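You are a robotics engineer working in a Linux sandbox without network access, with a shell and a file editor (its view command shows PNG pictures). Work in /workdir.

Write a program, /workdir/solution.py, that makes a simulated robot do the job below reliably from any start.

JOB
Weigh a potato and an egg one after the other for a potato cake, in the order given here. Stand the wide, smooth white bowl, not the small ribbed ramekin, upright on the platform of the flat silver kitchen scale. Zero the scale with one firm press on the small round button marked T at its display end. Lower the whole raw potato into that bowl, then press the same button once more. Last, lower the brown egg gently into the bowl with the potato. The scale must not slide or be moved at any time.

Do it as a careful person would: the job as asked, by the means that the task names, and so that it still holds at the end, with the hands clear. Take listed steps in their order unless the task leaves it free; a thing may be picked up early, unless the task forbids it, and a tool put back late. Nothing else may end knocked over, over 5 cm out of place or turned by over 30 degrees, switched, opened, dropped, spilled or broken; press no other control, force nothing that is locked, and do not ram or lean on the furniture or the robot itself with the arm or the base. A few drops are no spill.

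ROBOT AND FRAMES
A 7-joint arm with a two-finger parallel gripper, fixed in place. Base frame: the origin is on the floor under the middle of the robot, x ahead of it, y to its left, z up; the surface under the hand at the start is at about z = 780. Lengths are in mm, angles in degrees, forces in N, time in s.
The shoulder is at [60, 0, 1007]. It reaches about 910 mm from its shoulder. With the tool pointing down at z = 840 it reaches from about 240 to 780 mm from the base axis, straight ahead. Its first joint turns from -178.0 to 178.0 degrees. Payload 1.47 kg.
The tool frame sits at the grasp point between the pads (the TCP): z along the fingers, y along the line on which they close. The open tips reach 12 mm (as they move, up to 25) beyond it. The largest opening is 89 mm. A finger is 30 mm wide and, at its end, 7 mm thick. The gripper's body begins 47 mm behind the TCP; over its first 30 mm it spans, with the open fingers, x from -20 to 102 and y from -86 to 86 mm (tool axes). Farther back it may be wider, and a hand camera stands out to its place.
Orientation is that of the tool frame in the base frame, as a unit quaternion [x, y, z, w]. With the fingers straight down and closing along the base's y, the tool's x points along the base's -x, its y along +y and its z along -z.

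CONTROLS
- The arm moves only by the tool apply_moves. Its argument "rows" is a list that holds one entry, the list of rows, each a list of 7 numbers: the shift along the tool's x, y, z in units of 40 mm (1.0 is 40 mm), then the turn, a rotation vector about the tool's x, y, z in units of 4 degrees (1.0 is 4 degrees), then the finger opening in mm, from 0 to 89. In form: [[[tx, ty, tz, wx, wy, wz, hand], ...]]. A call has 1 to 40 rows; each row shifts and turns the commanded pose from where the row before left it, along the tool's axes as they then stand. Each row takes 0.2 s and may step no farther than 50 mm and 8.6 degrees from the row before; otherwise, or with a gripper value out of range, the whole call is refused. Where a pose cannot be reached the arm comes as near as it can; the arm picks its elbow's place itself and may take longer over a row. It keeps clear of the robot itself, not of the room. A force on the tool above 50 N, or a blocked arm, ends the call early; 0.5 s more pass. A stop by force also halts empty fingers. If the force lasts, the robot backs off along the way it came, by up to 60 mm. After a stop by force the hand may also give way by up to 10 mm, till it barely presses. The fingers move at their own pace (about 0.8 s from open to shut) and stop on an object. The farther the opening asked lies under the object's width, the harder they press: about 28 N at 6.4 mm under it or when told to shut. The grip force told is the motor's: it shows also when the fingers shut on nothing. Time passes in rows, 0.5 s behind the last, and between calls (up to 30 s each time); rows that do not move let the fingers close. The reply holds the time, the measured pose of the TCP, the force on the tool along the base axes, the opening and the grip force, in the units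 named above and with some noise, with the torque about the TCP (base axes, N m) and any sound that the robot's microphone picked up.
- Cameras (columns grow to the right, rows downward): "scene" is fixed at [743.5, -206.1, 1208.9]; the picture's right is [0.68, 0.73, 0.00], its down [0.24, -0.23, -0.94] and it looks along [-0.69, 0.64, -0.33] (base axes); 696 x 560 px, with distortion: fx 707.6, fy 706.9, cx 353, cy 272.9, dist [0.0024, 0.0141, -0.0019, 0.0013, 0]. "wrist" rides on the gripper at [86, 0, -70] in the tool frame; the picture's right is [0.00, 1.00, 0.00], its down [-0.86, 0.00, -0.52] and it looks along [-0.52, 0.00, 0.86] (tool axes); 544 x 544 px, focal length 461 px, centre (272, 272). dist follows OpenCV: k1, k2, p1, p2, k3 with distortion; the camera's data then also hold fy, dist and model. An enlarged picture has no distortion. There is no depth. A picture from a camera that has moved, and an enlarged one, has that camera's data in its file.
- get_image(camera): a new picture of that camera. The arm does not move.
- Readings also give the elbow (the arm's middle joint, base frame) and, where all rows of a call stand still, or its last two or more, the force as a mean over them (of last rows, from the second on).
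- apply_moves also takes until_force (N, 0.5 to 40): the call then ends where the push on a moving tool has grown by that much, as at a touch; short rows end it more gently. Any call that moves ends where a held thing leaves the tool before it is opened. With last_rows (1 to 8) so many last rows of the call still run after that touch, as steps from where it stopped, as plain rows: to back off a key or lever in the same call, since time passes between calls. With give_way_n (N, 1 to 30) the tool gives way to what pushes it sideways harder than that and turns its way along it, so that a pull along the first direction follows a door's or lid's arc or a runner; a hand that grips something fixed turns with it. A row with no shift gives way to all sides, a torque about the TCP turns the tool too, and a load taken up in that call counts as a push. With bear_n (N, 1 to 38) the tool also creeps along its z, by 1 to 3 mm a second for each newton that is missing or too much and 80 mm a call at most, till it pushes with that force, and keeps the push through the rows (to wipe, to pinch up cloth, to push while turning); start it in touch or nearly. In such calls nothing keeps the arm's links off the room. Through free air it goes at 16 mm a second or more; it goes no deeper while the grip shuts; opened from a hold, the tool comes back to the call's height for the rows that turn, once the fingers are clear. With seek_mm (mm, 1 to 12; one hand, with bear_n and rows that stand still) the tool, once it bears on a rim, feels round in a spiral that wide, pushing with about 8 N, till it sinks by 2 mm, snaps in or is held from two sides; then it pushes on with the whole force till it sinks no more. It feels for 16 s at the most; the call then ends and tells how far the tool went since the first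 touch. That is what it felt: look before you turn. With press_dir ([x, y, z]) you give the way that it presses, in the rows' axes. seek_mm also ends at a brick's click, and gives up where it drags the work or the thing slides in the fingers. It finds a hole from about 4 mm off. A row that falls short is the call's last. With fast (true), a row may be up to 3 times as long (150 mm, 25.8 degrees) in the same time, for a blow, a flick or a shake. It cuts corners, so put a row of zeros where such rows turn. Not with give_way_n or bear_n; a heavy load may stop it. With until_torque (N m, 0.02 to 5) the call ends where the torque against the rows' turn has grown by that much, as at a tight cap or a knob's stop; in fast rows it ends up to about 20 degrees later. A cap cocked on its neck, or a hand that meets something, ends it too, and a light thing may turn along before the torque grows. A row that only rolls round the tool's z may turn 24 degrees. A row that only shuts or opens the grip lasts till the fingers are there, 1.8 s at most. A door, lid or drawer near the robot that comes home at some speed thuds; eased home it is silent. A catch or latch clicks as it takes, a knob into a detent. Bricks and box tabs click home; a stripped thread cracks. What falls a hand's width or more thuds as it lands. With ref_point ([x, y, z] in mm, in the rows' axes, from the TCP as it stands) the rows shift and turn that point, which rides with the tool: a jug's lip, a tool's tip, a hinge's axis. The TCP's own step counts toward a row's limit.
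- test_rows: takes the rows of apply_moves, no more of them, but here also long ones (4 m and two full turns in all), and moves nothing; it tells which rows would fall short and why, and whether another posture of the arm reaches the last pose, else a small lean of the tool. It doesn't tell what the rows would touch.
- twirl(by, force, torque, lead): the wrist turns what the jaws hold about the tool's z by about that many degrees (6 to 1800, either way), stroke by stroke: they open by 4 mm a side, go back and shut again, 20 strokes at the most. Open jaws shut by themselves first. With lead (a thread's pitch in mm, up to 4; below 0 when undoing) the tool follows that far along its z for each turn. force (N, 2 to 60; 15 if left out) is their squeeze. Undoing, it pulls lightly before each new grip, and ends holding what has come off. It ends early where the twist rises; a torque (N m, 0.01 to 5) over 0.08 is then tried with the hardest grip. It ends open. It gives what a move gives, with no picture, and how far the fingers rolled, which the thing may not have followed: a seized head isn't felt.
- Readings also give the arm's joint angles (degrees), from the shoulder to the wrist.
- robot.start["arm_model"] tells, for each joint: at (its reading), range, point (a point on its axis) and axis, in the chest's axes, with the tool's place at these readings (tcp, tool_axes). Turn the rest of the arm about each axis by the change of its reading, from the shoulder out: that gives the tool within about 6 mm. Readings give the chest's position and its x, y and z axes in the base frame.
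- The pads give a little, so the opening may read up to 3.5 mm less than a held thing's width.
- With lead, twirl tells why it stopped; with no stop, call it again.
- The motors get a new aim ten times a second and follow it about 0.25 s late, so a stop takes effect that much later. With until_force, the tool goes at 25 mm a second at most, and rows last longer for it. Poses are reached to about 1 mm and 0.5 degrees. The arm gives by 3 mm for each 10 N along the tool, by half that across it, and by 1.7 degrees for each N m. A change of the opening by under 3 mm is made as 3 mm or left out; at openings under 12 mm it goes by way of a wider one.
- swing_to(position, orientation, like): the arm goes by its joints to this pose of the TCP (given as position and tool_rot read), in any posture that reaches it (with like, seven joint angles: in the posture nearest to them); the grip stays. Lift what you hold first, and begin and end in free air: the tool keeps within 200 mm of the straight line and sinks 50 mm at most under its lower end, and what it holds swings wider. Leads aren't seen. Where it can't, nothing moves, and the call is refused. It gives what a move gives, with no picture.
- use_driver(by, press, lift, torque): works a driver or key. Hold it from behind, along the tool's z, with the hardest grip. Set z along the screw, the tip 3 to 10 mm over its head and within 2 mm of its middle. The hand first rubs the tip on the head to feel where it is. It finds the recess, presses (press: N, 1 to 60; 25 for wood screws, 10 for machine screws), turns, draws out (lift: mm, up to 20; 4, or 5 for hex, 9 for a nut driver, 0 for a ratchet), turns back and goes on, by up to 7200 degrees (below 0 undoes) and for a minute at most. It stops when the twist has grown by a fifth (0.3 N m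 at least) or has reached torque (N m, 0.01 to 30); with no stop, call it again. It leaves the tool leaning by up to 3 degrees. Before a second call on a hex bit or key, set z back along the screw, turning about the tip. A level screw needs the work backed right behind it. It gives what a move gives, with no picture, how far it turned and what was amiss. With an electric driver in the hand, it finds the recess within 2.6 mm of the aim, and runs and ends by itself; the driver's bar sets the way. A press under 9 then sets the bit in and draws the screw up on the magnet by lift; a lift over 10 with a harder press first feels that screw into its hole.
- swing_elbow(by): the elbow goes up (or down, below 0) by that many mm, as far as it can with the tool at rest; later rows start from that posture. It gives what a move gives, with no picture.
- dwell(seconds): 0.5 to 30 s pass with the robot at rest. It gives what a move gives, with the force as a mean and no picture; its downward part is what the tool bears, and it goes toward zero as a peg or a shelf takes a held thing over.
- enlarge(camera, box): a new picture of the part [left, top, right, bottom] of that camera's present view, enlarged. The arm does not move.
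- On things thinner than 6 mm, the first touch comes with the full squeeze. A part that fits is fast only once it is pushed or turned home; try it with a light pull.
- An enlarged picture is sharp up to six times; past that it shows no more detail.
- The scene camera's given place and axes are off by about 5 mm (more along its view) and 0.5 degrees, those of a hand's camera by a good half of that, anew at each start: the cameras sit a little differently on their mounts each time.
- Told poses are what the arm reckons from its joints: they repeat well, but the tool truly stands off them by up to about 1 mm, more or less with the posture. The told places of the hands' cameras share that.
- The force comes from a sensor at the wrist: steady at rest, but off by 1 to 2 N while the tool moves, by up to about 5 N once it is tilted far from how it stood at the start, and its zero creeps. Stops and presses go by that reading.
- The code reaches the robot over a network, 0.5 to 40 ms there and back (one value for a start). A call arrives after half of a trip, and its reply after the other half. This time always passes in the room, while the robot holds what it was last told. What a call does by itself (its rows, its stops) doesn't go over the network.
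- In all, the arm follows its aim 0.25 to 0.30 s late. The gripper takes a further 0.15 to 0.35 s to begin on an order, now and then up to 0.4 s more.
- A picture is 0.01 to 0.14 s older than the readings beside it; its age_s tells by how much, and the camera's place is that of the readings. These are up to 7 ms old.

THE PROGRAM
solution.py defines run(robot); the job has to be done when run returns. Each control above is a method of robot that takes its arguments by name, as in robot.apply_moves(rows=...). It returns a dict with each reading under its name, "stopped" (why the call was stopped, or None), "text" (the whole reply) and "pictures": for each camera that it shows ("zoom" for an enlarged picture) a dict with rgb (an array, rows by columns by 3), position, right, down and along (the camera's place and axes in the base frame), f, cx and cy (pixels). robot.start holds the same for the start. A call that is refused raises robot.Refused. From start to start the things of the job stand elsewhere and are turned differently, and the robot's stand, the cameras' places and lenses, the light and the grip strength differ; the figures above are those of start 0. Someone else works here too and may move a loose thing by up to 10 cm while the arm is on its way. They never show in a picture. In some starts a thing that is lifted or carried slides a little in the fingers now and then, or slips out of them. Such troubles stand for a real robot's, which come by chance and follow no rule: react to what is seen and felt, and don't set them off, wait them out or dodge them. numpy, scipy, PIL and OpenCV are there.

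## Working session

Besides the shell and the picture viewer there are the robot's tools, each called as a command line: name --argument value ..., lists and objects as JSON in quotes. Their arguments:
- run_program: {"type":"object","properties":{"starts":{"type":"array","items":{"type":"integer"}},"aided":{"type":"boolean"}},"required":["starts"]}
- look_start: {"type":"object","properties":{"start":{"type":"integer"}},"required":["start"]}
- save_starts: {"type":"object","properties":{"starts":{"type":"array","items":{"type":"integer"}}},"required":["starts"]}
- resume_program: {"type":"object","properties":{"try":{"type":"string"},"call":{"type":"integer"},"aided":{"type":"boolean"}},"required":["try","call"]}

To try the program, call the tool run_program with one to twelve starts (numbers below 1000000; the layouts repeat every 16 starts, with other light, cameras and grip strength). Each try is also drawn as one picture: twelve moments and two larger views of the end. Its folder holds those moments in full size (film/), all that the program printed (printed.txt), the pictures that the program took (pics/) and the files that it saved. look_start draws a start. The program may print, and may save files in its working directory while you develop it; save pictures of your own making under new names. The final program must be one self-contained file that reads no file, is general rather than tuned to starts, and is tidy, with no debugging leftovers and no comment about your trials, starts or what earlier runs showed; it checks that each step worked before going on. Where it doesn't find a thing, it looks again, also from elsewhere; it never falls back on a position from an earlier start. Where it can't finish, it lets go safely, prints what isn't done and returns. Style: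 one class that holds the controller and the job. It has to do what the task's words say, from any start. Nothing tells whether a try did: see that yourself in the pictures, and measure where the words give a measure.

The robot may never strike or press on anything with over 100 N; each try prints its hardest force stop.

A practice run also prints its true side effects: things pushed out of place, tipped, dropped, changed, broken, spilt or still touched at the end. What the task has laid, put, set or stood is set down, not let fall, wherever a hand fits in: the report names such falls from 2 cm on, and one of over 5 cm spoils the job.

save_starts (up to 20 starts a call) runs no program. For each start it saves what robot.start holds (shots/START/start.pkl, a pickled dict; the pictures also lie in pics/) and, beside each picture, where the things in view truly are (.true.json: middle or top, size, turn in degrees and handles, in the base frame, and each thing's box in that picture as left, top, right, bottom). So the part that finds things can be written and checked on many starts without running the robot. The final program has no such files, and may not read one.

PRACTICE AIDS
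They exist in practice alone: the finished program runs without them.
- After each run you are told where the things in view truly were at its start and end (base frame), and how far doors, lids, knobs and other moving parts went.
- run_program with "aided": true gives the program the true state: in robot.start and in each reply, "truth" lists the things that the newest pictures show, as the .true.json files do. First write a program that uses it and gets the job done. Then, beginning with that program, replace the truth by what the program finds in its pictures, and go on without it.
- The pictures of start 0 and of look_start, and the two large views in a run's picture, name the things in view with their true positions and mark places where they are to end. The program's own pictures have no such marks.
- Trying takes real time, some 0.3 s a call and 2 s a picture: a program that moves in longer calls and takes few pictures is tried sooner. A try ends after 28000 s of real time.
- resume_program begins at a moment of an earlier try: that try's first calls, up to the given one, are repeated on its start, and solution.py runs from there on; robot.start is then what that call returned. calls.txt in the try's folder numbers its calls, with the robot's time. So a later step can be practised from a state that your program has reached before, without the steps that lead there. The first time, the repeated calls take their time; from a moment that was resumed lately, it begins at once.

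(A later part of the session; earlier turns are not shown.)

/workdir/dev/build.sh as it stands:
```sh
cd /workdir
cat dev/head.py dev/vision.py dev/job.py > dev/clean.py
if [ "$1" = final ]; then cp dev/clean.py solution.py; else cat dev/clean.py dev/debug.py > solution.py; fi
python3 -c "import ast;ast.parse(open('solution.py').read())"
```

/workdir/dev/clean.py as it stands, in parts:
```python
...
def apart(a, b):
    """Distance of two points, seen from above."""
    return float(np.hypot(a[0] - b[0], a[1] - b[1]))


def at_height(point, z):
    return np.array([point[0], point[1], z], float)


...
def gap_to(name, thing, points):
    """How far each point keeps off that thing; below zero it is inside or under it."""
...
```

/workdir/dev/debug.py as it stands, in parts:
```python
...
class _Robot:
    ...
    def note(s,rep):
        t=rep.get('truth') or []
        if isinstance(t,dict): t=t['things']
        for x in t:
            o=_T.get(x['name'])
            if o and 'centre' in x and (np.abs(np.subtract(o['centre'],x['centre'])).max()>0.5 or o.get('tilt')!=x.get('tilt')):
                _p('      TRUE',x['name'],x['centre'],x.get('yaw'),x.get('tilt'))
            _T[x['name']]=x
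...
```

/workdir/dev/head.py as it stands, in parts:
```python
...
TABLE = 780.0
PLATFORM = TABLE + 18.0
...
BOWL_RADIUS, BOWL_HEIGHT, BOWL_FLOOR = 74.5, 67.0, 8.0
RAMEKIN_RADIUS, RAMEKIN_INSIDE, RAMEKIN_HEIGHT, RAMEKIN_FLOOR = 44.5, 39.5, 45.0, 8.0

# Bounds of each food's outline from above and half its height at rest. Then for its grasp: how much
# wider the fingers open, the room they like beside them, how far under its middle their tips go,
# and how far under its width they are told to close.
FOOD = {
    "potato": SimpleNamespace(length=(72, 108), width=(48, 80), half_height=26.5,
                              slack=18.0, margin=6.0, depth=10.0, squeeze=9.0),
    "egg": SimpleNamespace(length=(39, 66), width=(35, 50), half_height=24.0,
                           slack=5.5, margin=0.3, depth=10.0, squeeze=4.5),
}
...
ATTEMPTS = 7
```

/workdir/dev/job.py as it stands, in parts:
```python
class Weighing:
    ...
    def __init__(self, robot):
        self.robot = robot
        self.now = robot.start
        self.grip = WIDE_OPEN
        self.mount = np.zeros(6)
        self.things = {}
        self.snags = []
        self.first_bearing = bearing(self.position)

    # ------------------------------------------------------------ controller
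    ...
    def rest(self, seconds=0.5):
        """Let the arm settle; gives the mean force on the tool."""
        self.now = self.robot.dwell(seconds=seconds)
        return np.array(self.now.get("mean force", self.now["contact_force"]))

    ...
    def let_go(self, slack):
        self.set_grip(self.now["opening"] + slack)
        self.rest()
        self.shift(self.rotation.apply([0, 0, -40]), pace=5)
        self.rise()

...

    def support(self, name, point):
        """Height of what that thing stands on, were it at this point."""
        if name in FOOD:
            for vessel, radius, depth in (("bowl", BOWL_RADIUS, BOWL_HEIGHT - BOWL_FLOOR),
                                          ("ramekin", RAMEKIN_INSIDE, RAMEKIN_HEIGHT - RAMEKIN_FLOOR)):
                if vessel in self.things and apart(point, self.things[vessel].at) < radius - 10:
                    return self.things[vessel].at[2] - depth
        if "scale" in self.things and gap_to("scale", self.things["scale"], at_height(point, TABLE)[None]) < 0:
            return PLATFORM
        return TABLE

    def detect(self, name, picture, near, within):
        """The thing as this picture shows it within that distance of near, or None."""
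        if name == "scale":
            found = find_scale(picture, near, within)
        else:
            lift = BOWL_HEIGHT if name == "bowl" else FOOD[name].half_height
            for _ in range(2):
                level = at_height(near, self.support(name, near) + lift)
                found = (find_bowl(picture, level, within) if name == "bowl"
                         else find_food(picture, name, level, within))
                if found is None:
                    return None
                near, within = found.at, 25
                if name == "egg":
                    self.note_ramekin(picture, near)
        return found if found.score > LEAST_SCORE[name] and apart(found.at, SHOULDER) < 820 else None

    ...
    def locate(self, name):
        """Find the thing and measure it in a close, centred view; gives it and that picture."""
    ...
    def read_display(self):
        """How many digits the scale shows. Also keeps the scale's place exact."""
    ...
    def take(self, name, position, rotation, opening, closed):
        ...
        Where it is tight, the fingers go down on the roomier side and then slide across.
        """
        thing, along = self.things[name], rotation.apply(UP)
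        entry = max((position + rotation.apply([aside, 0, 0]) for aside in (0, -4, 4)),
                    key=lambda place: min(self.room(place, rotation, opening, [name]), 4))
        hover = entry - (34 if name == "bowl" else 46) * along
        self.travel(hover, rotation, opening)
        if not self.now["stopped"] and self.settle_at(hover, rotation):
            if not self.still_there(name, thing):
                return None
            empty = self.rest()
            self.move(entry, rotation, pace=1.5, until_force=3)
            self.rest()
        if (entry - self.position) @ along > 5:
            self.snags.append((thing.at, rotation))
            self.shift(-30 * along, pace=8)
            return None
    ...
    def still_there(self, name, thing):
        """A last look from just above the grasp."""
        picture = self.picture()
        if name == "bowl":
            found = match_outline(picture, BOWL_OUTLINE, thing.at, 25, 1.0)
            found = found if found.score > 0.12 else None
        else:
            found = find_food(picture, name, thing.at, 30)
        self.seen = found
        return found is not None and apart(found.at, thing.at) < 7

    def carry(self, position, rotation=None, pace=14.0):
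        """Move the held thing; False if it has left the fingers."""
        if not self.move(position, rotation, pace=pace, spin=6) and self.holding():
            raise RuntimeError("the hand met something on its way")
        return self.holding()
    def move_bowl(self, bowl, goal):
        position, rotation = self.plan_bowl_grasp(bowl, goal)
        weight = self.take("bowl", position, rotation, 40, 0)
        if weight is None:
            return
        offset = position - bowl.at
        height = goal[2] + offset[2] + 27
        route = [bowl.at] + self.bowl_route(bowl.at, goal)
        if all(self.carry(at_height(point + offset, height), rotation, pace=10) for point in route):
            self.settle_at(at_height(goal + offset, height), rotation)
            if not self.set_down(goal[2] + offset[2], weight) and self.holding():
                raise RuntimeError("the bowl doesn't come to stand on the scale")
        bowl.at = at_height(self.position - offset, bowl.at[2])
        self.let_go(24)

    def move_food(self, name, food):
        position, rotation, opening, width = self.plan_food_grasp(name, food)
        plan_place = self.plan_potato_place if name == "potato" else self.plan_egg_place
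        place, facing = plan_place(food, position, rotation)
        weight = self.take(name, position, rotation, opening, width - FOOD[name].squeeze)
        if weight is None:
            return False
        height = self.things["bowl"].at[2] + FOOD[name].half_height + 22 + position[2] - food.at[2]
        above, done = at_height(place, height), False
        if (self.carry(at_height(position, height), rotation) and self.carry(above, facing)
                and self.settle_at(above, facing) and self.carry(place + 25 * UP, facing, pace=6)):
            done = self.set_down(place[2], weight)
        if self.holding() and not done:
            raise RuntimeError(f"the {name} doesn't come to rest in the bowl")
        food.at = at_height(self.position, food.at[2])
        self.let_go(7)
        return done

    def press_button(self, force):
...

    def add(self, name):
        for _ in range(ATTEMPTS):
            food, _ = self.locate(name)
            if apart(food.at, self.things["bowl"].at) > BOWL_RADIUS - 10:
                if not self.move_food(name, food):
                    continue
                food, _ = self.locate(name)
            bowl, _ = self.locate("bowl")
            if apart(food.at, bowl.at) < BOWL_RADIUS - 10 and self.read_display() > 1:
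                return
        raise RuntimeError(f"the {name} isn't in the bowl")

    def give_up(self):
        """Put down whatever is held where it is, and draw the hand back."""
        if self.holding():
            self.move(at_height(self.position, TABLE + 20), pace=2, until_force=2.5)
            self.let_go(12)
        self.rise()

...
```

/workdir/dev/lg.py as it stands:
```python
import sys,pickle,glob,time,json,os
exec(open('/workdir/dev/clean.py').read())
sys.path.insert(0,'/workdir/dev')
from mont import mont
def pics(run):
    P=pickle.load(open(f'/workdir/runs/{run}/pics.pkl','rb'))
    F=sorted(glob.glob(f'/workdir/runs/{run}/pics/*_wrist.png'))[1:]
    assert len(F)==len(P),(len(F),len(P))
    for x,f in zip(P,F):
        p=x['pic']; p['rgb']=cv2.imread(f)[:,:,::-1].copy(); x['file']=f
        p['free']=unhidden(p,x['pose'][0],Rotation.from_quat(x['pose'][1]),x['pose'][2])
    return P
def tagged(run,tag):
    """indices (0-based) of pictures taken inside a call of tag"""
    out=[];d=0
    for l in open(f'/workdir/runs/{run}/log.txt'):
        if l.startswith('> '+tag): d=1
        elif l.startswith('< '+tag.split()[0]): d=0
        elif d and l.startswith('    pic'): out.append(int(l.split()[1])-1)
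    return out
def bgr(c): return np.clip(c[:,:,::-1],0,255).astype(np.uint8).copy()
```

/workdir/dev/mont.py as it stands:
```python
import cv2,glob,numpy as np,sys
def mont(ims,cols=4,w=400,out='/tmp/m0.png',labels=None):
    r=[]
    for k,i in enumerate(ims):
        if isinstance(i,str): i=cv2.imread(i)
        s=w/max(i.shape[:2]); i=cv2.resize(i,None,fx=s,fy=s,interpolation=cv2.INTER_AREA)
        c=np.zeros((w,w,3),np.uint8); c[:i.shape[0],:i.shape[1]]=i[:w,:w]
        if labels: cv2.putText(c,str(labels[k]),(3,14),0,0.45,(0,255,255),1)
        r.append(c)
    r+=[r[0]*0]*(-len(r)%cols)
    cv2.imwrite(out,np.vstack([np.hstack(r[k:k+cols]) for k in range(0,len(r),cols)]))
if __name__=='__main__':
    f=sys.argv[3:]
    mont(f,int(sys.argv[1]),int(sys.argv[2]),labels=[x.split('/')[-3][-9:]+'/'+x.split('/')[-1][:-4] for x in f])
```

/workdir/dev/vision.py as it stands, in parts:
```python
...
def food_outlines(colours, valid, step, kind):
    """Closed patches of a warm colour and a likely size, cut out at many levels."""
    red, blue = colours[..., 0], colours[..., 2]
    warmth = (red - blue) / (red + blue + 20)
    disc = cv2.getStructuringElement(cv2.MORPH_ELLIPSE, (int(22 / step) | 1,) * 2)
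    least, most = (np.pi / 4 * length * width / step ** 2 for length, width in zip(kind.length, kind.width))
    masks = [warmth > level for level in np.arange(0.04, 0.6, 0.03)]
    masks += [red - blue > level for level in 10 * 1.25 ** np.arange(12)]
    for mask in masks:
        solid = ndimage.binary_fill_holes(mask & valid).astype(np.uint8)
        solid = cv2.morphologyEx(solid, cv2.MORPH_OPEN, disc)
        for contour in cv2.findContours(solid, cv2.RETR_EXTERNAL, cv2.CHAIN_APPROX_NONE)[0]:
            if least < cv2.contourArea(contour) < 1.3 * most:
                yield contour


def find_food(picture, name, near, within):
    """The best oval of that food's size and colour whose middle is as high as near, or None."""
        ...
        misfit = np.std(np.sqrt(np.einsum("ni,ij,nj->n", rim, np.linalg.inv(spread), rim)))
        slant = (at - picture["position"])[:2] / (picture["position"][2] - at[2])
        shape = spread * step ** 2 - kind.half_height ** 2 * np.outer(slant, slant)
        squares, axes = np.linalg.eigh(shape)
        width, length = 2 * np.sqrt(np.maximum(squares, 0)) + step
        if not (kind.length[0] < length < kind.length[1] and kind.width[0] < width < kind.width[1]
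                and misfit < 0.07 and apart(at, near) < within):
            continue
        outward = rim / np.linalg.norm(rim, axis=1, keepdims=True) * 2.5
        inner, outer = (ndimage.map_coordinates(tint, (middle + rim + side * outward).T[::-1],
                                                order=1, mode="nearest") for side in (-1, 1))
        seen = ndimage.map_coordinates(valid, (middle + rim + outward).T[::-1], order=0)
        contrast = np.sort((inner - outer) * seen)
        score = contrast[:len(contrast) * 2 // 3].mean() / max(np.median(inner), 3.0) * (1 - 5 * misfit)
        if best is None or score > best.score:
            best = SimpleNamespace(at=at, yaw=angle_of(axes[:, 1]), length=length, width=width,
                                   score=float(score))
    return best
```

View /workdir/runs/007_start4/film.png

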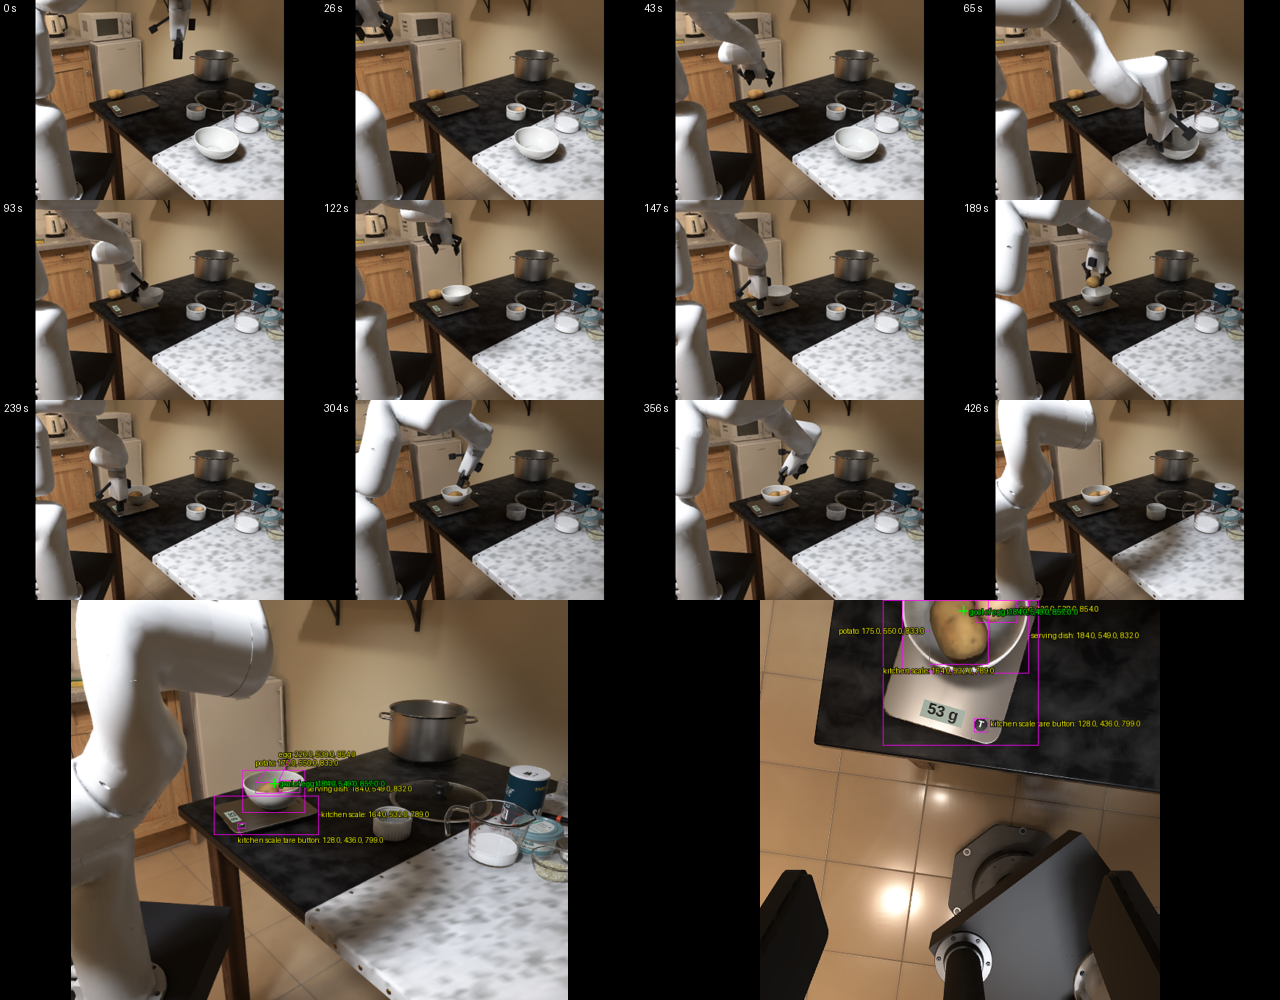

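```bash
cd /workdir; cat > /tmp/d2.py <<'E'
exec(open('/workdir/dev/lg.py').read())
ims=[]
for run in ('007_start0','007_start2','007_start4'):
    P=pics(run)
    idx=tagged(run,'still_there')[:3]
    l=tagged(run,'locate (egg')
    idx+=[i for i in l if i>idx[-1]][:1]
    for i in idx:
        im=bgr(P[i]['pic']['rgb']); im=cv2.resize(im,(380,380),interpolation=cv2.INTER_AREA); cv2.putText(im,f'{run[-1]} {i}',(2,12),0,0.5,(0,0,255),1); ims.append(im)
cv2.imwrite('/tmp/m0.png',np.vstack([np.hstack(ims[i:i+4]) for i in range(0,len(ims),4)]))
E
python3 /tmp/d2.py; grep -v '^    #\|^    pic\|^> \|small glass' runs/007_start4/log.txt | cut -c1-200 | awk '/plan_egg/{p=1} p' | head -50
```

```text
< plan_egg_place  ([219.5, 539.7, 865.9], R(yaw 345 z [-0.39, 0.11, -0.91]))  cpu 2.3
< still_there  True {at=[491.3, 457.6, 812.0] yaw=138.66 length=58.51 width=42.01 score=0.31} off [4.4, -4.8, 0.0] cpu 0.3
      TRUE egg [488.0, 462.0, 813.0] -54.0 39
      TRUE egg [488.0, 462.0, 828.0] -54.0 39
< take  0.41  cpu 0.4
      TRUE egg [488.0, 461.0, 913.0] -58.0 40
      TRUE egg [227.0, 538.0, 905.0] -40.0 64
      TRUE egg [227.0, 538.0, 907.0] -40.0 64
      TRUE egg [226.0, 538.0, 874.0] -41.0 64
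      TRUE egg [227.0, 538.0, 874.0] -41.0 64
      TRUE egg [227.0, 538.0, 859.0] -41.0 64
      TRUE potato [175.0, 550.0, 833.0] -101.0 9
      TRUE egg [227.0, 538.0, 858.0] -40.0 64
      TRUE egg [226.0, 538.0, 858.0] -41.0 64
      TRUE egg [225.0, 538.0, 857.0] -41.0 64
      TRUE egg [226.0, 538.0, 857.0] -40.0 64
      TRUE egg [225.0, 538.0, 856.0] -41.0 64
      TRUE egg [225.0, 538.0, 855.0] -41.0 64
      TRUE potato [174.0, 550.0, 833.0] -101.0 9
      TRUE egg [225.0, 538.0, 854.0] -41.0 64
      TRUE potato [175.0, 550.0, 833.0] -101.0 9
      TRUE egg [226.0, 538.0, 854.0] -40.0 64
      TRUE egg [226.0, 538.0, 854.0] -40.0 63
      TRUE potato [175.0, 550.0, 833.0] -101.0 10
< set_down  True  cpu 0.1
< let_go  None  cpu 0.0
< move_food  True  cpu 4.6
< detect egg None  cpu 0.6
< detect egg None  cpu 0.5
< detect egg None  cpu 0.5
< detect egg None  cpu 0.5
< detect egg None  cpu 0.2
< detect egg None  cpu 0.1
< detect egg None  cpu 0.6
< detect egg None  cpu 0.6
< detect egg None  cpu 0.5
< detect egg None  cpu 0.5
< detect egg None  cpu 0.1
< detect egg None  cpu 0.1
< detect egg None  cpu 0.2
< detect egg None  cpu 0.2
< detect egg None  cpu 0.2
< detect egg None  cpu 0.5
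< detect egg None  cpu 0.1
< give_up  None  cpu 0.0
END ((ramekin, {at=[474.0, 475.0, 825.0] yaw=0.00 score=0.82}), (egg, {at=[218.0, 539.8, 812.0] yaw=137.28 length=48.42 width=41.54 score=0.44}), (bowl, {at=[185.4, 548.9, 865.0] yaw=0.00 score=0.91})
```

View /tmp/m0.png

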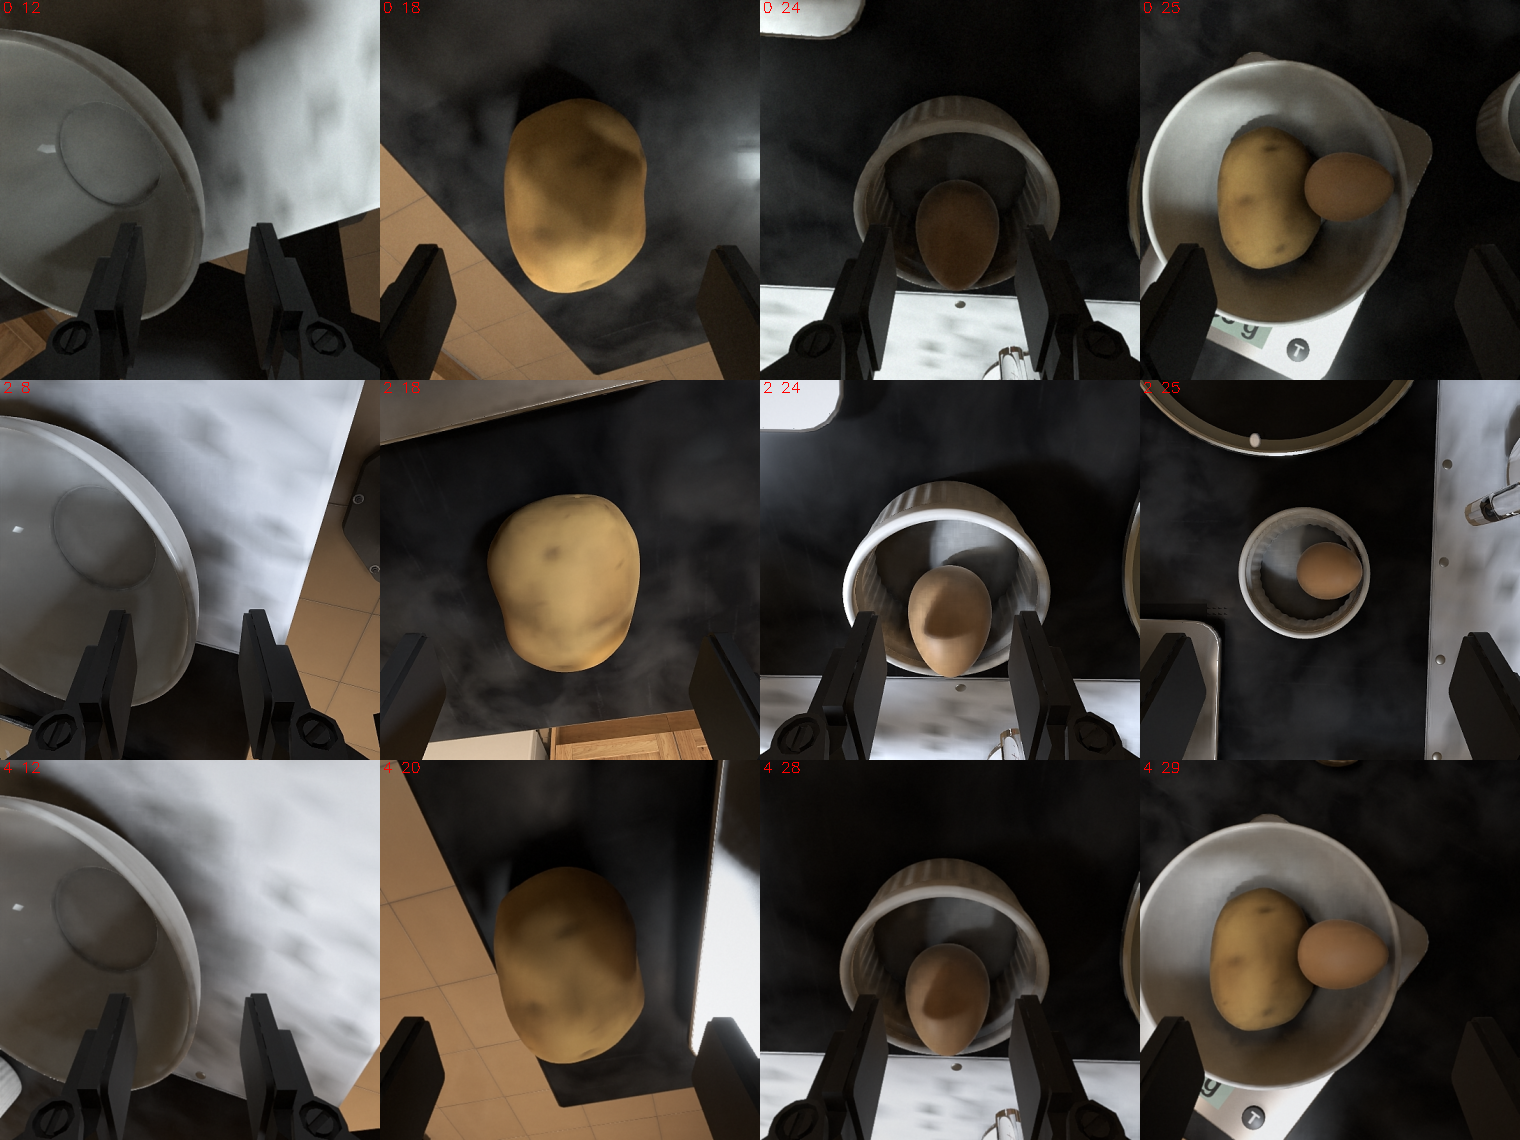

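```bash
cd /workdir; cat dev/ev.py; python3 - <<'E'
v=open('dev/vision.py').read()
v=v.replace('''    red, blue = colours[..., 0], colours[..., 2]
    warmth = (red - blue) / (red + blue + 20)
''','''    red, green, blue = np.moveaxis(colours, -1, 0)
    warmth, redness = (red - blue) / (red + blue + 20), (red - green) / (red + green + 20)
''')
v=v.replace('''    masks += [red - blue > level for level in 10 * 1.25 ** np.arange(12)]
''','''    masks += [redness > level for level in np.arange(0.05, 0.26, 0.015)]
    masks += [red - blue > level for level in 10 * 1.25 ** np.arange(12)]
''')
v=v.replace('''    red, blue = colours[..., 0], colours[..., 2]
    tint = (red - blue) / np.sqrt(red + blue + 20)
''','''    red, green, blue = np.moveaxis(colours, -1, 0)
    tints = np.array([red - blue, 2 * (red - green)]) / np.sqrt(red + blue + 20)
''')
v=v.replace('''        inner, outer = (ndimage.map_coordinates(tint, (middle + rim + side * outward).T[::-1],
                                                order=1, mode="nearest") for side in (-1, 1))
        seen = ndimage.map_coordinates(valid, (middle + rim + outward).T[::-1], order=0)
        contrast = np.sort((inner - outer) * seen)
        score = contrast[:len(contrast) * 2 // 3].mean() / max(np.median(inner), 3.0) * (1 - 5 * misfit)
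''','''        inner, outer = (np.array([ndimage.map_coordinates(tint, (middle + rim + side * outward).T[::-1],
                                                          order=1, mode="nearest") for tint in tints])
                        for side in (-1, 1))
        seen = ndimage.map_coordinates(valid, (middle + rim + outward).T[::-1], order=0)
        contrast = np.sort((inner - outer).max(0) * seen)
        score = contrast[:len(contrast) * 2 // 3].mean() / max(np.median(inner[0]), 3.0) * (1 - 5 * misfit)
''')
open('dev/vision.py','w').write(v)
E
bash dev/build.sh; cat > /tmp/d3.py <<'E'
exec(open('/workdir/dev/lg.py').read())
for run,idx in (('007_start0',(25,26)),('007_start4',(29,30,31,32))):
    P=pics(run)
    for i in idx:
        t=P[i]['truth']['egg']['centre']
        for z in (830,850):
          for w in (130,25):
            f=find_food(P[i]['pic'],'egg',np.array([t[0]-8,t[1]+3,z],float),w)
            print(run,i,z,w,f and (np.round(f.at[:2]-t[:2],1),round(f.length),round(f.width),round(f.score,2)))
E
python3 /tmp/d3.py
```

```text
import sys,pickle,glob,time,json
exec(open('/workdir/dev/head.py').read()+open('/workdir/dev/vision.py').read())
def data():
    for f in sorted(glob.glob('/workdir/runs/005_*/log.pkl')):
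        L=pickle.load(open(f,'rb')); T=L[-1]['truth']
        for x in L:
            p={k:(float(v) if getattr(v,'ndim',1)==0 else v) for k,v in x['pic'].items()}
            p['free']=unhidden(p,np.array(x['pose'][0]),Rotation.from_quat(x['pose'][1]),x['opening'])
            yield f.split('/')[-2][9:],x['tag'],p,T
    for s in range(16):
        st=pickle.load(open(f'/workdir/shots/{s}/start.pkl','rb')); p=st['pictures']['wrist']
        p['free']=unhidden(p,np.array(st['position']),Rotation.from_quat(st['tool_rot']),st['opening'])
        yield str(s),'start',p,{t['name']:t for t in json.load(open(f'/workdir/shots/{s}/pics/000_wrist.true.json'))['things']}
def vis(p,c,r):
    uv=project(p,[np.array(c)+r*heading(a) for a in range(0,360,15)]).astype(int)
    return np.mean([0<=u<544 and 0<=v<544 and p['free'][v,u]>0 for u,v in uv])
if __name__=='__main__':
    res={}
    for s,tag,p,T in data():
        c=on_plane(p,(272,272),TABLE)
        for n,tn,r,fn in (('scale','kitchen scale',100,lambda:find_scale(p,c,300)),('bowl','serving dish',75,lambda:find_bowl(p,at_height(c,847),330)),
             ('potato','potato',40,lambda:find_food(p,'potato',at_height(c,806.5),380)),('egg','egg',25,lambda:find_food(p,'egg',at_height(c,812),380))):
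            t=time.time(); f=fn(); dt=time.time()-t
            tc=T[tn]['centre']; v=vis(p,tc,r)
            e=apart(f.at,tc) if f else -1
            ey=((f.yaw-T[tn]['yaw']+180)%360-180) if f and n=='scale' else 0
            res.setdefault(n,[]).append((s,tag,v,f.score if f else 0,e,ey,dt))
    for n,R in res.items():
        ok=lambda r:0<=r[4]<14 and abs(r[5])<5
        print(n,'time',np.mean([r[6] for r in R]).round(2))
        print('  good full',np.round(sorted(r[3] for r in R if ok(r) and r[2]>.95),2)[:14],'err',np.round(np.percentile([r[4] for r in R if ok(r)],[50,90,100]),1))
        print('  good part',[(round(float(r[2]),1),round(r[3],2)) for r in R if ok(r) and r[2]<=.95][:20])
        print('  missed',[(r[0],r[1],round(float(r[2]),1),round(r[3],2),round(r[4]),round(float(r[5]))) for r in R if not ok(r) and r[2]>.7])
        print('  false',[(r[0],r[1],round(r[3],2),round(r[4])) for r in sorted(R,key=lambda r:-r[3]) if not ok(r) and r[4]>=0][:6])
007_start0 25 830 130 (array([-1.8, -0.9]), 58, 44, 0.45)
007_start0 25 830 25 (array([-1.8, -0.9]), 58, 45, 0.31)
007_start0 25 850 130 (array([-2.8, -0.7]), 52, 40, 0.47)
007_start0 25 850 25 (array([-2.4, -0.8]), 54, 41, 0.48)
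007_start0 26 830 130 (array([-1.2, -2.2]), 54, 41, 0.24)
007_start0 26 830 25 (array([-1.2, -2.3]), 55, 41, 0.15)
007_start0 26 850 130 (array([-3.5, -1.6]), 51, 39, 0.26)
007_start0 26 850 25 (array([-3.5, -1.7]), 51, 39, 0.16)
007_start4 29 830 130 (array([-1.1, -0.7]), 59, 46, 0.49)
007_start4 29 830 25 (array([-1. , -0.7]), 59, 46, 0.34)
007_start4 29 850 130 (array([-1.7, -0.2]), 54, 41, 0.51)
007_start4 29 850 25 (array([-1.6, -0.3]), 54, 42, 0.37)
007_start4 30 830 130 (array([-2.7, -1.8]), 57, 43, 0.18)
007_start4 30 830 25 (array([-2.7, -1.8]), 57, 42, 0.12)
007_start4 30 850 130 (array([-3.5, -1.3]), 51, 38, 0.18)
007_start4 30 850 25 (array([-3.4, -1.5]), 52, 39, 0.13)
007_start4 31 830 130 (array([-2.4, -0.7]), 54, 42, 0.33)
007_start4 31 830 25 (array([-2.4, -0.7]), 55, 42, 0.19)
007_start4 31 850 130 (array([-2.6, -0.5]), 52, 40, 0.34)
007_start4 31 850 25 (array([-2.7, -0.4]), 52, 40, 0.2)
007_start4 32 830 130 (array([-2.9, -0.7]), 54, 40, 0.18)
007_start4 32 830 25 (array([-2.9, -0.7]), 54, 39, 0.1)
007_start4 32 850 130 (array([-3.4, -0.5]), 51, 38, 0.19)
007_start4 32 850 25 (array([-3.3, -0.5]), 51, 38, 0.1)
```

```bash
cd /workdir; sed -i 's|keepdims=True) \* 2.5$|keepdims=True) * max(2.5, 3 / step)|' dev/vision.py; grep -n 'outward =' dev/vision.py; bash dev/build.sh; python3 /tmp/d3.py | grep ' 850 '; python3 dev/ev.py | tail -10 | cut -c1-400
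```

```text
45:    along, outward = rotation.apply(UP), heading(bearing(position))
297:        outward = rim / np.linalg.norm(rim, axis=1, keepdims=True) * max(2.5, 3 / step)
007_start0 25 850 130 (array([-2.8, -0.7]), 52, 40, 0.52)
007_start0 25 850 25 (array([-2.4, -0.8]), 54, 41, 0.56)
007_start0 26 850 130 (array([-3.5, -1.6]), 51, 39, 0.3)
007_start0 26 850 25 (array([-3.5, -1.7]), 51, 39, 0.33)
007_start4 29 850 130 (array([-1.7, -0.2]), 54, 41, 0.54)
007_start4 29 850 25 (array([-1.6, -0.3]), 54, 42, 0.56)
007_start4 30 850 130 (array([-3.5, -1.3]), 51, 38, 0.21)
007_start4 30 850 25 (array([-3.4, -1.5]), 52, 39, 0.23)
007_start4 31 850 130 (array([-2.6, -0.5]), 52, 40, 0.39)
007_start4 31 850 25 (array([-2.7, -0.4]), 52, 40, 0.43)
007_start4 32 850 130 (array([-3.4, -0.5]), 51, 38, 0.23)
007_start4 32 850 25 (array([-3.3, -0.5]), 51, 38, 0.26)
potato time 0.32
  good full [0.48 0.55 0.56 0.6  0.66 0.67 0.71 0.71 0.72 0.72 0.73 0.74 0.75 0.76] err [3.7 7.3 7.6]
  good part []
  missed []
  false []
egg time 0.29
  good full [0.42 0.57 0.58 0.58 0.63 0.63 0.64 0.64 0.65 0.65 0.65 0.65 0.66 0.67] err [3.7 6.9 8.7]
  good part [(0.9, 0.45)]
  missed [('6', 'start', 1.0, 0, -1, 0), ('14', 'start', 1.0, 0, -1, 0)]
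  false [('12', 'start', 0.39, 306), ('6', 'kitchen scale', 0.11, 128), ('3', 'kitchen scale', 0.1, 146), ('10', 'survey', 0.06, 411), ('6', 'survey', 0.04, 470), ('3', 'survey', 0.02, 500)]
```

```bash
cd /workdir; python3 - <<'E'
j=open('dev/job.py').read()
def rep(a,b,new):
    global j
    i=j.index(a); k=j.index(b,i)
    j=j[:i]+new+j[k:]
j=j.replace("""        self.snags = []
""","""        self.snags = []
        self.missed_at = None
""",1)
rep("    def support(","    def detect(",'''    def in_bowl(self, point):
        return "bowl" in self.things and apart(point, self.things["bowl"].at) < BOWL_RADIUS - 10

    def resting_height(self, name, point):
        """How high the bowl's rim or a food's middle would be, were it at this point."""
        ground = TABLE
        if name in FOOD and self.in_bowl(point):
            ground = self.things["bowl"].at[2] - BOWL_HEIGHT + BOWL_FLOOR + FOOD[name].propped
        elif name == "egg" and "ramekin" in self.things and apart(point, self.things["ramekin"].at) < 30:
            ground = TABLE + RAMEKIN_FLOOR
        elif "scale" in self.things and gap_to("scale", self.things["scale"], at_height(point, TABLE)[None]) < 0:
            ground = PLATFORM
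        return ground + (BOWL_HEIGHT if name == "bowl" else FOOD[name].half_height)

''')
j=j.replace('''            lift = BOWL_HEIGHT if name == "bowl" else FOOD[name].half_height
            for _ in range(2):
                level = at_height(near, self.support(name, near) + lift)
''','''            for _ in range(2):
                level = at_height(near, self.resting_height(name, near))
''')
j=j.replace('''        self.seen = found
        return found is not None and apart(found.at, thing.at) < 7
''','''        self.seen = found
        if found and apart(found.at, thing.at) < 13:
            return True
        found_again = self.missed_at is not None and apart(self.missed_at, thing.at) < 5
        self.missed_at = thing.at
        return found_again
''')
j=j.replace('''"""A last look from just above the grasp."""''','''"""A last look from just above the grasp. A thing found twice at one place is trusted to be there."""''')
rep("    def add(","    def give_up",'''    def add(self, name):
        for _ in range(ATTEMPTS):
            food, _ = self.locate(name)
            if not self.in_bowl(food.at):
                self.move_food(name, food)
                continue
            self.locate("bowl")
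            if self.in_bowl(food.at) and self.read_display() > 1:
                return
        raise RuntimeError(f"the {name} isn't in the bowl")

''')
j=j.replace('''        food.at = at_height(self.position, food.at[2])
        self.let_go(7)
        return done
''','''        food.at = at_height(self.position, self.resting_height(name, self.position))
        self.let_go(7)
''').replace('''        if weight is None:
            return False
        height = self.things''','''        if weight is None:
            return
        height = self.things''')
open('dev/job.py','w').write(j)
h=open('dev/head.py').read()
h=h.replace("half_height=26.5,","half_height=26.5, propped=0.0,").replace("half_height=24.0,","half_height=24.0, propped=22.0,")
h=h.replace("""# Bounds of each food's outline from above and half its height at rest. Then for its grasp: how much
# wider the fingers open, the room they like beside them, how far under its middle their tips go,
# and how far under its width they are told to close.""","""# Bounds of each food's outline from above, half its height at rest, and how far over the bowl's floor
# it comes to lie. Then for its grasp: how much wider the fingers open, the room they like beside
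# them, how far under its middle their tips go, and how far under its width they are told to close.""")
open('dev/head.py','w').write(h)
d=open('dev/debug.py').read()
d=d.replace("            o=_T.get(x['name'])\n","            if 'glass bowl' in x['name']: continue\n            o=_T.get(x['name'])\n")
open('dev/debug.py','w').write(d)
E
bash dev/build.sh
cat > dev/sum.py <<'E'
import sys,re,glob
# compact per-run summary: python3 dev/sum.py 008
for f in sorted(glob.glob(f'/workdir/runs/{sys.argv[1]}_*/log.txt'),key=lambda f:int(re.findall(r'start(\d+)',f)[0])):
    L=open(f).read().split('\n'); out=[]
    for l in L:
        if l.startswith('< take'): out.append('take:'+l.split()[2])
        elif l.startswith('> take'): out.append('|'+l.split()[2].strip('(,'))
        elif l.startswith('< still_there') and 'False' in l: out.append('GONE')
        elif l.startswith('< set_down'): out.append('set:'+l.split()[2][0])
        elif l.startswith('< read_display'): out.append('d'+l.split()[2])
        elif l.startswith('< press_button'): out.append('PRESS')
        elif l.startswith('< give_up'): out.append('GIVEUP')
        elif l.startswith('< detect') and ' None' in l[:24] and any(o.startswith('|') for o in out): out.append('miss')
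        elif 'heard' in l: out.append('<'+l.split('heard:')[1].strip()[:24]+'>')
        if 'STOP' in l and 'push' not in l and 'touch' not in l: out.append('STOP['+l.split('STOP')[1][:50]+']')
    print(f.split('/')[-2],' '.join(out))
E
python3 dev/sum.py 007
```

```text
007_start0 |bowl take:3.55 STOP[ stopped in row 30: the force on the tool changed ] set:T d3 <click> PRESS d1 |potato take:1.91 STOP[ stopped in row 25: the force on the tool changed ] set:T d3 <click> PRESS d1 |egg take:0.41 STOP[ stopped in row 20: the force on the tool changed ] set:T d2
007_start2 |bowl take:3.18 STOP[ stopped in row 34: the force on the tool changed ] set:T d3 <click> PRESS d1 miss miss |potato take:1.58 STOP[ stopped in row 29: the force on the tool changed ] set:T d2 <click> PRESS d1 |egg GONE take:None |egg GONE take:None |egg GONE take:None |egg GONE take:None |egg GONE take:None |egg GONE take:None |egg GONE take:None GIVEUP
007_start4 |bowl take:3.30 STOP[ stopped in row 26: the force on the tool changed ] set:T d3 <click> PRESS d1 |potato take:1.75 STOP[ stopped in row 29: the force on the tool changed ] set:T d3 <click> PRESS d1 |egg take:0.41 STOP[ stopped in row 19: the force on the tool changed ] set:T miss miss miss miss miss miss miss miss miss miss miss miss miss miss miss miss miss GIVEUP
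```

run_program --starts '[1,2,3,5,6,7,8,9]' --aided true

```text
start 1: the program ran to its end; ended at 383 s after 245 calls; force stops 0; side effects: none; picture: runs/008_start1/film.png
truly, at the start (base frame, mm): serving dish middle [336.0, 334.0, 814.0], turned 163.0 degrees; kitchen scale pan top [274.0, 557.0, 798.0], turned -45.0 degrees; kitchen scale tare button middle [240.0, 445.0, 799.0], slid to -0.0 (shut 0.0, open 2.0); potato middle [-16.0, 648.0, 806.0], turned 61.0 degrees; egg middle [488.0, 533.0, 813.0], turned -53.0 degrees; kitchen scale middle [262.0, 544.0, 789.0], turned -45.0 degrees
truly, at the end (base frame, mm): serving dish middle [277.0, 562.0, 832.0], turned 164.0 degrees; kitchen scale tare button middle [240.0, 445.0, 799.0], slid to -0.0 (shut 0.0, open 2.0); potato middle [271.0, 564.0, 833.0], turned 75.0 degrees; egg middle [320.0, 552.0, 854.0], turned -25.0 degrees; kitchen scale middle [262.0, 544.0, 789.0], turned -45.0 degrees; ramekin middle [474.0, 543.0, 803.0], turned -45.0 degrees
truly, parts that move: kitchen scale tare button slides from 0 (shut) to 2 (open) mm: -0 at the start, -0 to -0 on the way, -0 at the end
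Done: the potato and the egg are weighed and lie in the bowl on the scale.

start 2: the program ran to its end; ended at 341 s after 231 calls; force stops 0; side effects: none; picture: runs/008_start2/film.png
truly, at the start (base frame, mm): serving dish middle [483.0, 237.0, 814.0], turned 36.0 degrees; kitchen scale pan top [310.0, 522.0, 798.0], turned -45.0 degrees; kitchen scale tare button middle [275.0, 409.0, 799.0], slid to -0.0 (shut 0.0, open 2.0); potato middle [153.0, 595.0, 806.0], turned -49.0 degrees; egg middle [523.0, 498.0, 813.0], turned -53.0 degrees; kitchen scale middle [297.0, 509.0, 789.0], turned -45.0 degrees; ramekin middle [509.0, 509.0, 803.0], turned -45.0 degrees; measuring jug middle [692.0, 433.0, 833.0], turned -20.0 degrees
truly, at the end (base frame, mm): serving dish middle [314.0, 527.0, 832.0], turned 37.0 degrees; kitchen scale tare button middle [275.0, 409.0, 799.0], slid to -0.0 (shut 0.0, open 2.0); potato middle [307.0, 530.0, 833.0], turned 70.0 degrees; egg middle [351.0, 506.0, 854.0], turned -53.0 degrees; kitchen scale middle [297.0, 509.0, 789.0], turned -45.0 degrees; ramekin middle [510.0, 509.0, 803.0], turned -45.0 degrees
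truly, parts that move: kitchen scale tare button slides from 0 (shut) to 2 (open) mm: -0 at the start, -0 to -0 on the way, -0 at the end
Done: the potato and the egg are weighed and lie in the bowl on the scale.

start 3: the program ran to its end; ended at 325 s after 205 calls; force stops 0; side effects: none; picture: runs/008_start3/film.png
truly, at the start (base frame, mm): serving dish middle [346.0, 309.0, 814.0], turned 112.0 degrees; kitchen scale pan top [248.0, 536.0, 798.0], turned -44.0 degrees; kitchen scale tare button middle [216.0, 423.0, 799.0], slid to -0.0 (shut 0.0, open 2.0); potato middle [169.0, 684.0, 806.0], turned -151.0 degrees; egg middle [487.0, 534.0, 813.0], turned -53.0 degrees; kitchen scale middle [236.0, 523.0, 789.0], turned -44.0 degrees
truly, at the end (base frame, mm): serving dish middle [254.0, 540.0, 832.0], turned 108.0 degrees; kitchen scale tare button middle [216.0, 423.0, 799.0], slid to -0.0 (shut 0.0, open 2.0); potato middle [246.0, 545.0, 833.0], turned -112.0 degrees; egg middle [296.0, 530.0, 855.0], turned -24.0 degrees; kitchen scale middle [236.0, 523.0, 789.0], turned -44.0 degrees; ramekin middle [474.0, 545.0, 803.0], turned -45.0 degrees; teaspoon middle [226.0, 792.0, 787.0], turned -33.0 degrees
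truly, parts that move: kitchen scale tare button slides from 0 (shut) to 2 (open) mm: -0 at the start, -0 to -0 on the way, -0 at the end; salt spout flap turns from 0 (shut) to 55 (open) degrees: -0 at the start, -0 to -0 on the way, -0 at the end
Done: the potato and the egg are weighed and lie in the bowl on the scale.

start 5: the program ran to its end; ended at 453 s after 316 calls; force stops 0; side effects: none; picture: runs/008_start5/film.png
truly, at the start (base frame, mm): serving dish middle [513.0, 178.0, 814.0], turned 77.0 degrees; kitchen scale pan top [251.0, 559.0, 798.0], turned -42.0 degrees; kitchen scale tare button middle [223.0, 445.0, 799.0], slid to -0.0 (shut 0.0, open 2.0); potato middle [105.0, 646.0, 806.0], turned -158.0 degrees; egg middle [452.0, 498.0, 813.0], turned -53.0 degrees; kitchen scale middle [239.0, 546.0, 789.0], turned -42.0 degrees; ramekin middle [438.0, 509.0, 803.0], turned -45.0 degrees; measuring jug middle [622.0, 433.0, 833.0], turned -20.0 degrees
truly, at the end (base frame, mm): serving dish middle [252.0, 565.0, 832.0], turned 78.0 degrees; kitchen scale tare button middle [223.0, 445.0, 799.0], slid to -0.0 (shut 0.0, open 2.0); potato middle [243.0, 568.0, 833.0], turned -104.0 degrees; egg middle [293.0, 553.0, 854.0], turned -40.0 degrees; kitchen scale middle [239.0, 546.0, 789.0], turned -42.0 degrees
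truly, parts that move: kitchen scale tare button slides from 0 (shut) to 2 (open) mm: -0 at the start, -0 to -0 on the way, -0 at the end
Stopped: the egg is nowhere to be seen. Not done: lower the egg into the bowl.

start 6: the program ran to its end; ended at 355 s after 249 calls; force stops 0; side effects: none; picture: runs/008_start6/film.png
truly, at the start (base frame, mm): serving dish middle [496.0, 185.0, 814.0], turned -63.0 degrees; kitchen scale pan top [239.0, 451.0, 798.0], turned -45.0 degrees; kitchen scale tare button middle [204.0, 339.0, 799.0], slid to -0.0 (shut 0.0, open 2.0); potato middle [112.0, 596.0, 806.0], turned -158.0 degrees; egg middle [452.0, 427.0, 813.0], turned -53.0 degrees; kitchen scale middle [226.0, 438.0, 789.0], turned -45.0 degrees; teaspoon middle [191.0, 686.0, 787.0], turned -33.0 degrees
truly, at the end (base frame, mm): serving dish middle [241.0, 457.0, 832.0], turned -63.0 degrees; kitchen scale tare button middle [204.0, 339.0, 799.0], slid to -0.0 (shut 0.0, open 2.0); potato middle [231.0, 462.0, 834.0], turned -107.0 degrees; egg middle [283.0, 449.0, 855.0], turned -34.0 degrees; kitchen scale middle [226.0, 438.0, 789.0], turned -45.0 degrees; ramekin middle [439.0, 439.0, 803.0], turned -45.0 degrees; teaspoon middle [191.0, 686.0, 787.0], turned -33.0 degrees
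truly, parts that move: kitchen scale tare button slides from 0 (shut) to 2 (open) mm: -0 at the start, -0 to -0 on the way, -0 at the end
Done: the potato and the egg are weighed and lie in the bowl on the scale.

start 7: the program ran to its end; ended at 391 s after 245 calls; force stops 0; side effects: none; picture: runs/008_start7/film.png
truly, at the start (base frame, mm): serving dish middle [545.0, 239.0, 814.0], turned -140.0 degrees; kitchen scale pan top [253.0, 470.0, 798.0], turned -27.0 degrees; kitchen scale tare button middle [254.0, 352.0, 799.0], slid to -0.0 (shut 0.0, open 2.0); potato middle [67.0, 549.0, 806.0], turned 173.0 degrees; egg middle [523.0, 498.0, 813.0], turned -53.0 degrees; kitchen scale middle [244.0, 454.0, 789.0], turned -27.0 degrees
truly, at the end (base frame, mm): serving dish middle [253.0, 478.0, 832.0], turned -141.0 degrees; potato middle [244.0, 481.0, 833.0], turned -108.0 degrees; egg middle [523.0, 498.0, 813.0], turned -53.0 degrees; kitchen scale middle [244.0, 454.0, 789.0], turned -27.0 degrees; ramekin middle [509.0, 509.0, 803.0], turned -45.0 degrees; measuring jug middle [692.0, 433.0, 833.0], turned -20.0 degrees; glass pot lid middle [642.0, 690.0, 809.0], turned -45.0 degrees; cream cheese tub middle [813.0, 468.0, 806.0], turned -59.0 degrees; teaspoon middle [261.0, 757.0, 787.0], turned -33.0 degrees
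truly, parts that move: kitchen scale tare button slides from 0 (shut) to 2 (open) mm: -0 at the start, -0 to -0 on the way, -0 at the end
Stopped: the egg isn't in the bowl. Not done: lower the egg into the bowl.

start 8: the program ran to its end; ended at 391 s after 267 calls; force stops 0; side effects: none; picture: runs/008_start8/film.png
truly, at the start (base frame, mm): serving dish middle [481.0, 240.0, 814.0], turned -125.0 degrees; kitchen scale pan top [243.0, 495.0, 798.0], turned -37.0 degrees; kitchen scale tare button middle [224.0, 378.0, 799.0], slid to -0.0 (shut 0.0, open 2.0); potato middle [27.0, 604.0, 806.0], turned 56.0 degrees; egg middle [487.0, 463.0, 813.0], turned -53.0 degrees; kitchen scale middle [232.0, 480.0, 789.0], turned -37.0 degrees; ramekin middle [474.0, 474.0, 803.0], turned -45.0 degrees
truly, at the end (base frame, mm): serving dish middle [247.0, 499.0, 832.0], turned -127.0 degrees; kitchen scale tare button middle [224.0, 378.0, 799.0], slid to -0.0 (shut 0.0, open 2.0); potato middle [242.0, 499.0, 832.0], turned 74.0 degrees; egg middle [286.0, 479.0, 856.0], turned -49.0 degrees; kitchen scale middle [232.0, 480.0, 789.0], turned -37.0 degrees; teaspoon middle [226.0, 721.0, 787.0], turned -33.0 degrees; ramekin middle [474.0, 474.0, 803.0], turned -45.0 degrees
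truly, parts that move: kitchen scale tare button slides from 0 (shut) to 2 (open) mm: -0 at the start, -0 to -0 on the way, -0 at the end
Done: the potato and the egg are weighed and lie in the bowl on the scale.

start 9: the program ran to its end; ended at 353 s after 236 calls; force stops 0; side effects: none; picture: runs/008_start9/film.png
truly, at the start (base frame, mm): serving dish middle [422.0, 333.0, 814.0], turned -42.0 degrees; kitchen scale pan top [274.0, 487.0, 798.0], turned -45.0 degrees; kitchen scale tare button middle [240.0, 374.0, 799.0], slid to -0.0 (shut 0.0, open 2.0); potato middle [70.0, 499.0, 806.0], turned 127.0 degrees; egg middle [487.0, 463.0, 813.0], turned -53.0 degrees; kitchen scale middle [261.0, 474.0, 789.0], turned -45.0 degrees; ramekin middle [474.0, 474.0, 803.0], turned -45.0 degrees
truly, at the end (base frame, mm): serving dish middle [279.0, 491.0, 832.0], turned -44.0 degrees; kitchen scale tare button middle [240.0, 374.0, 799.0], slid to -0.0 (shut 0.0, open 2.0); potato middle [269.0, 495.0, 833.0], turned -108.0 degrees; egg middle [320.0, 479.0, 854.0], turned -33.0 degrees; kitchen scale middle [261.0, 474.0, 789.0], turned -45.0 degrees; ramekin middle [474.0, 474.0, 803.0], turned -45.0 degrees
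truly, parts that move: kitchen scale tare button slides from 0 (shut) to 2 (open) mm: -0 at the start, -0 to -0 on the way, -0 at the end; salt spout flap turns from 0 (shut) to 55 (open) degrees: -0 at the start, -0 to -0 on the way, -0 at the end
Done: the potato and the egg are weighed and lie in the bowl on the scale.
```

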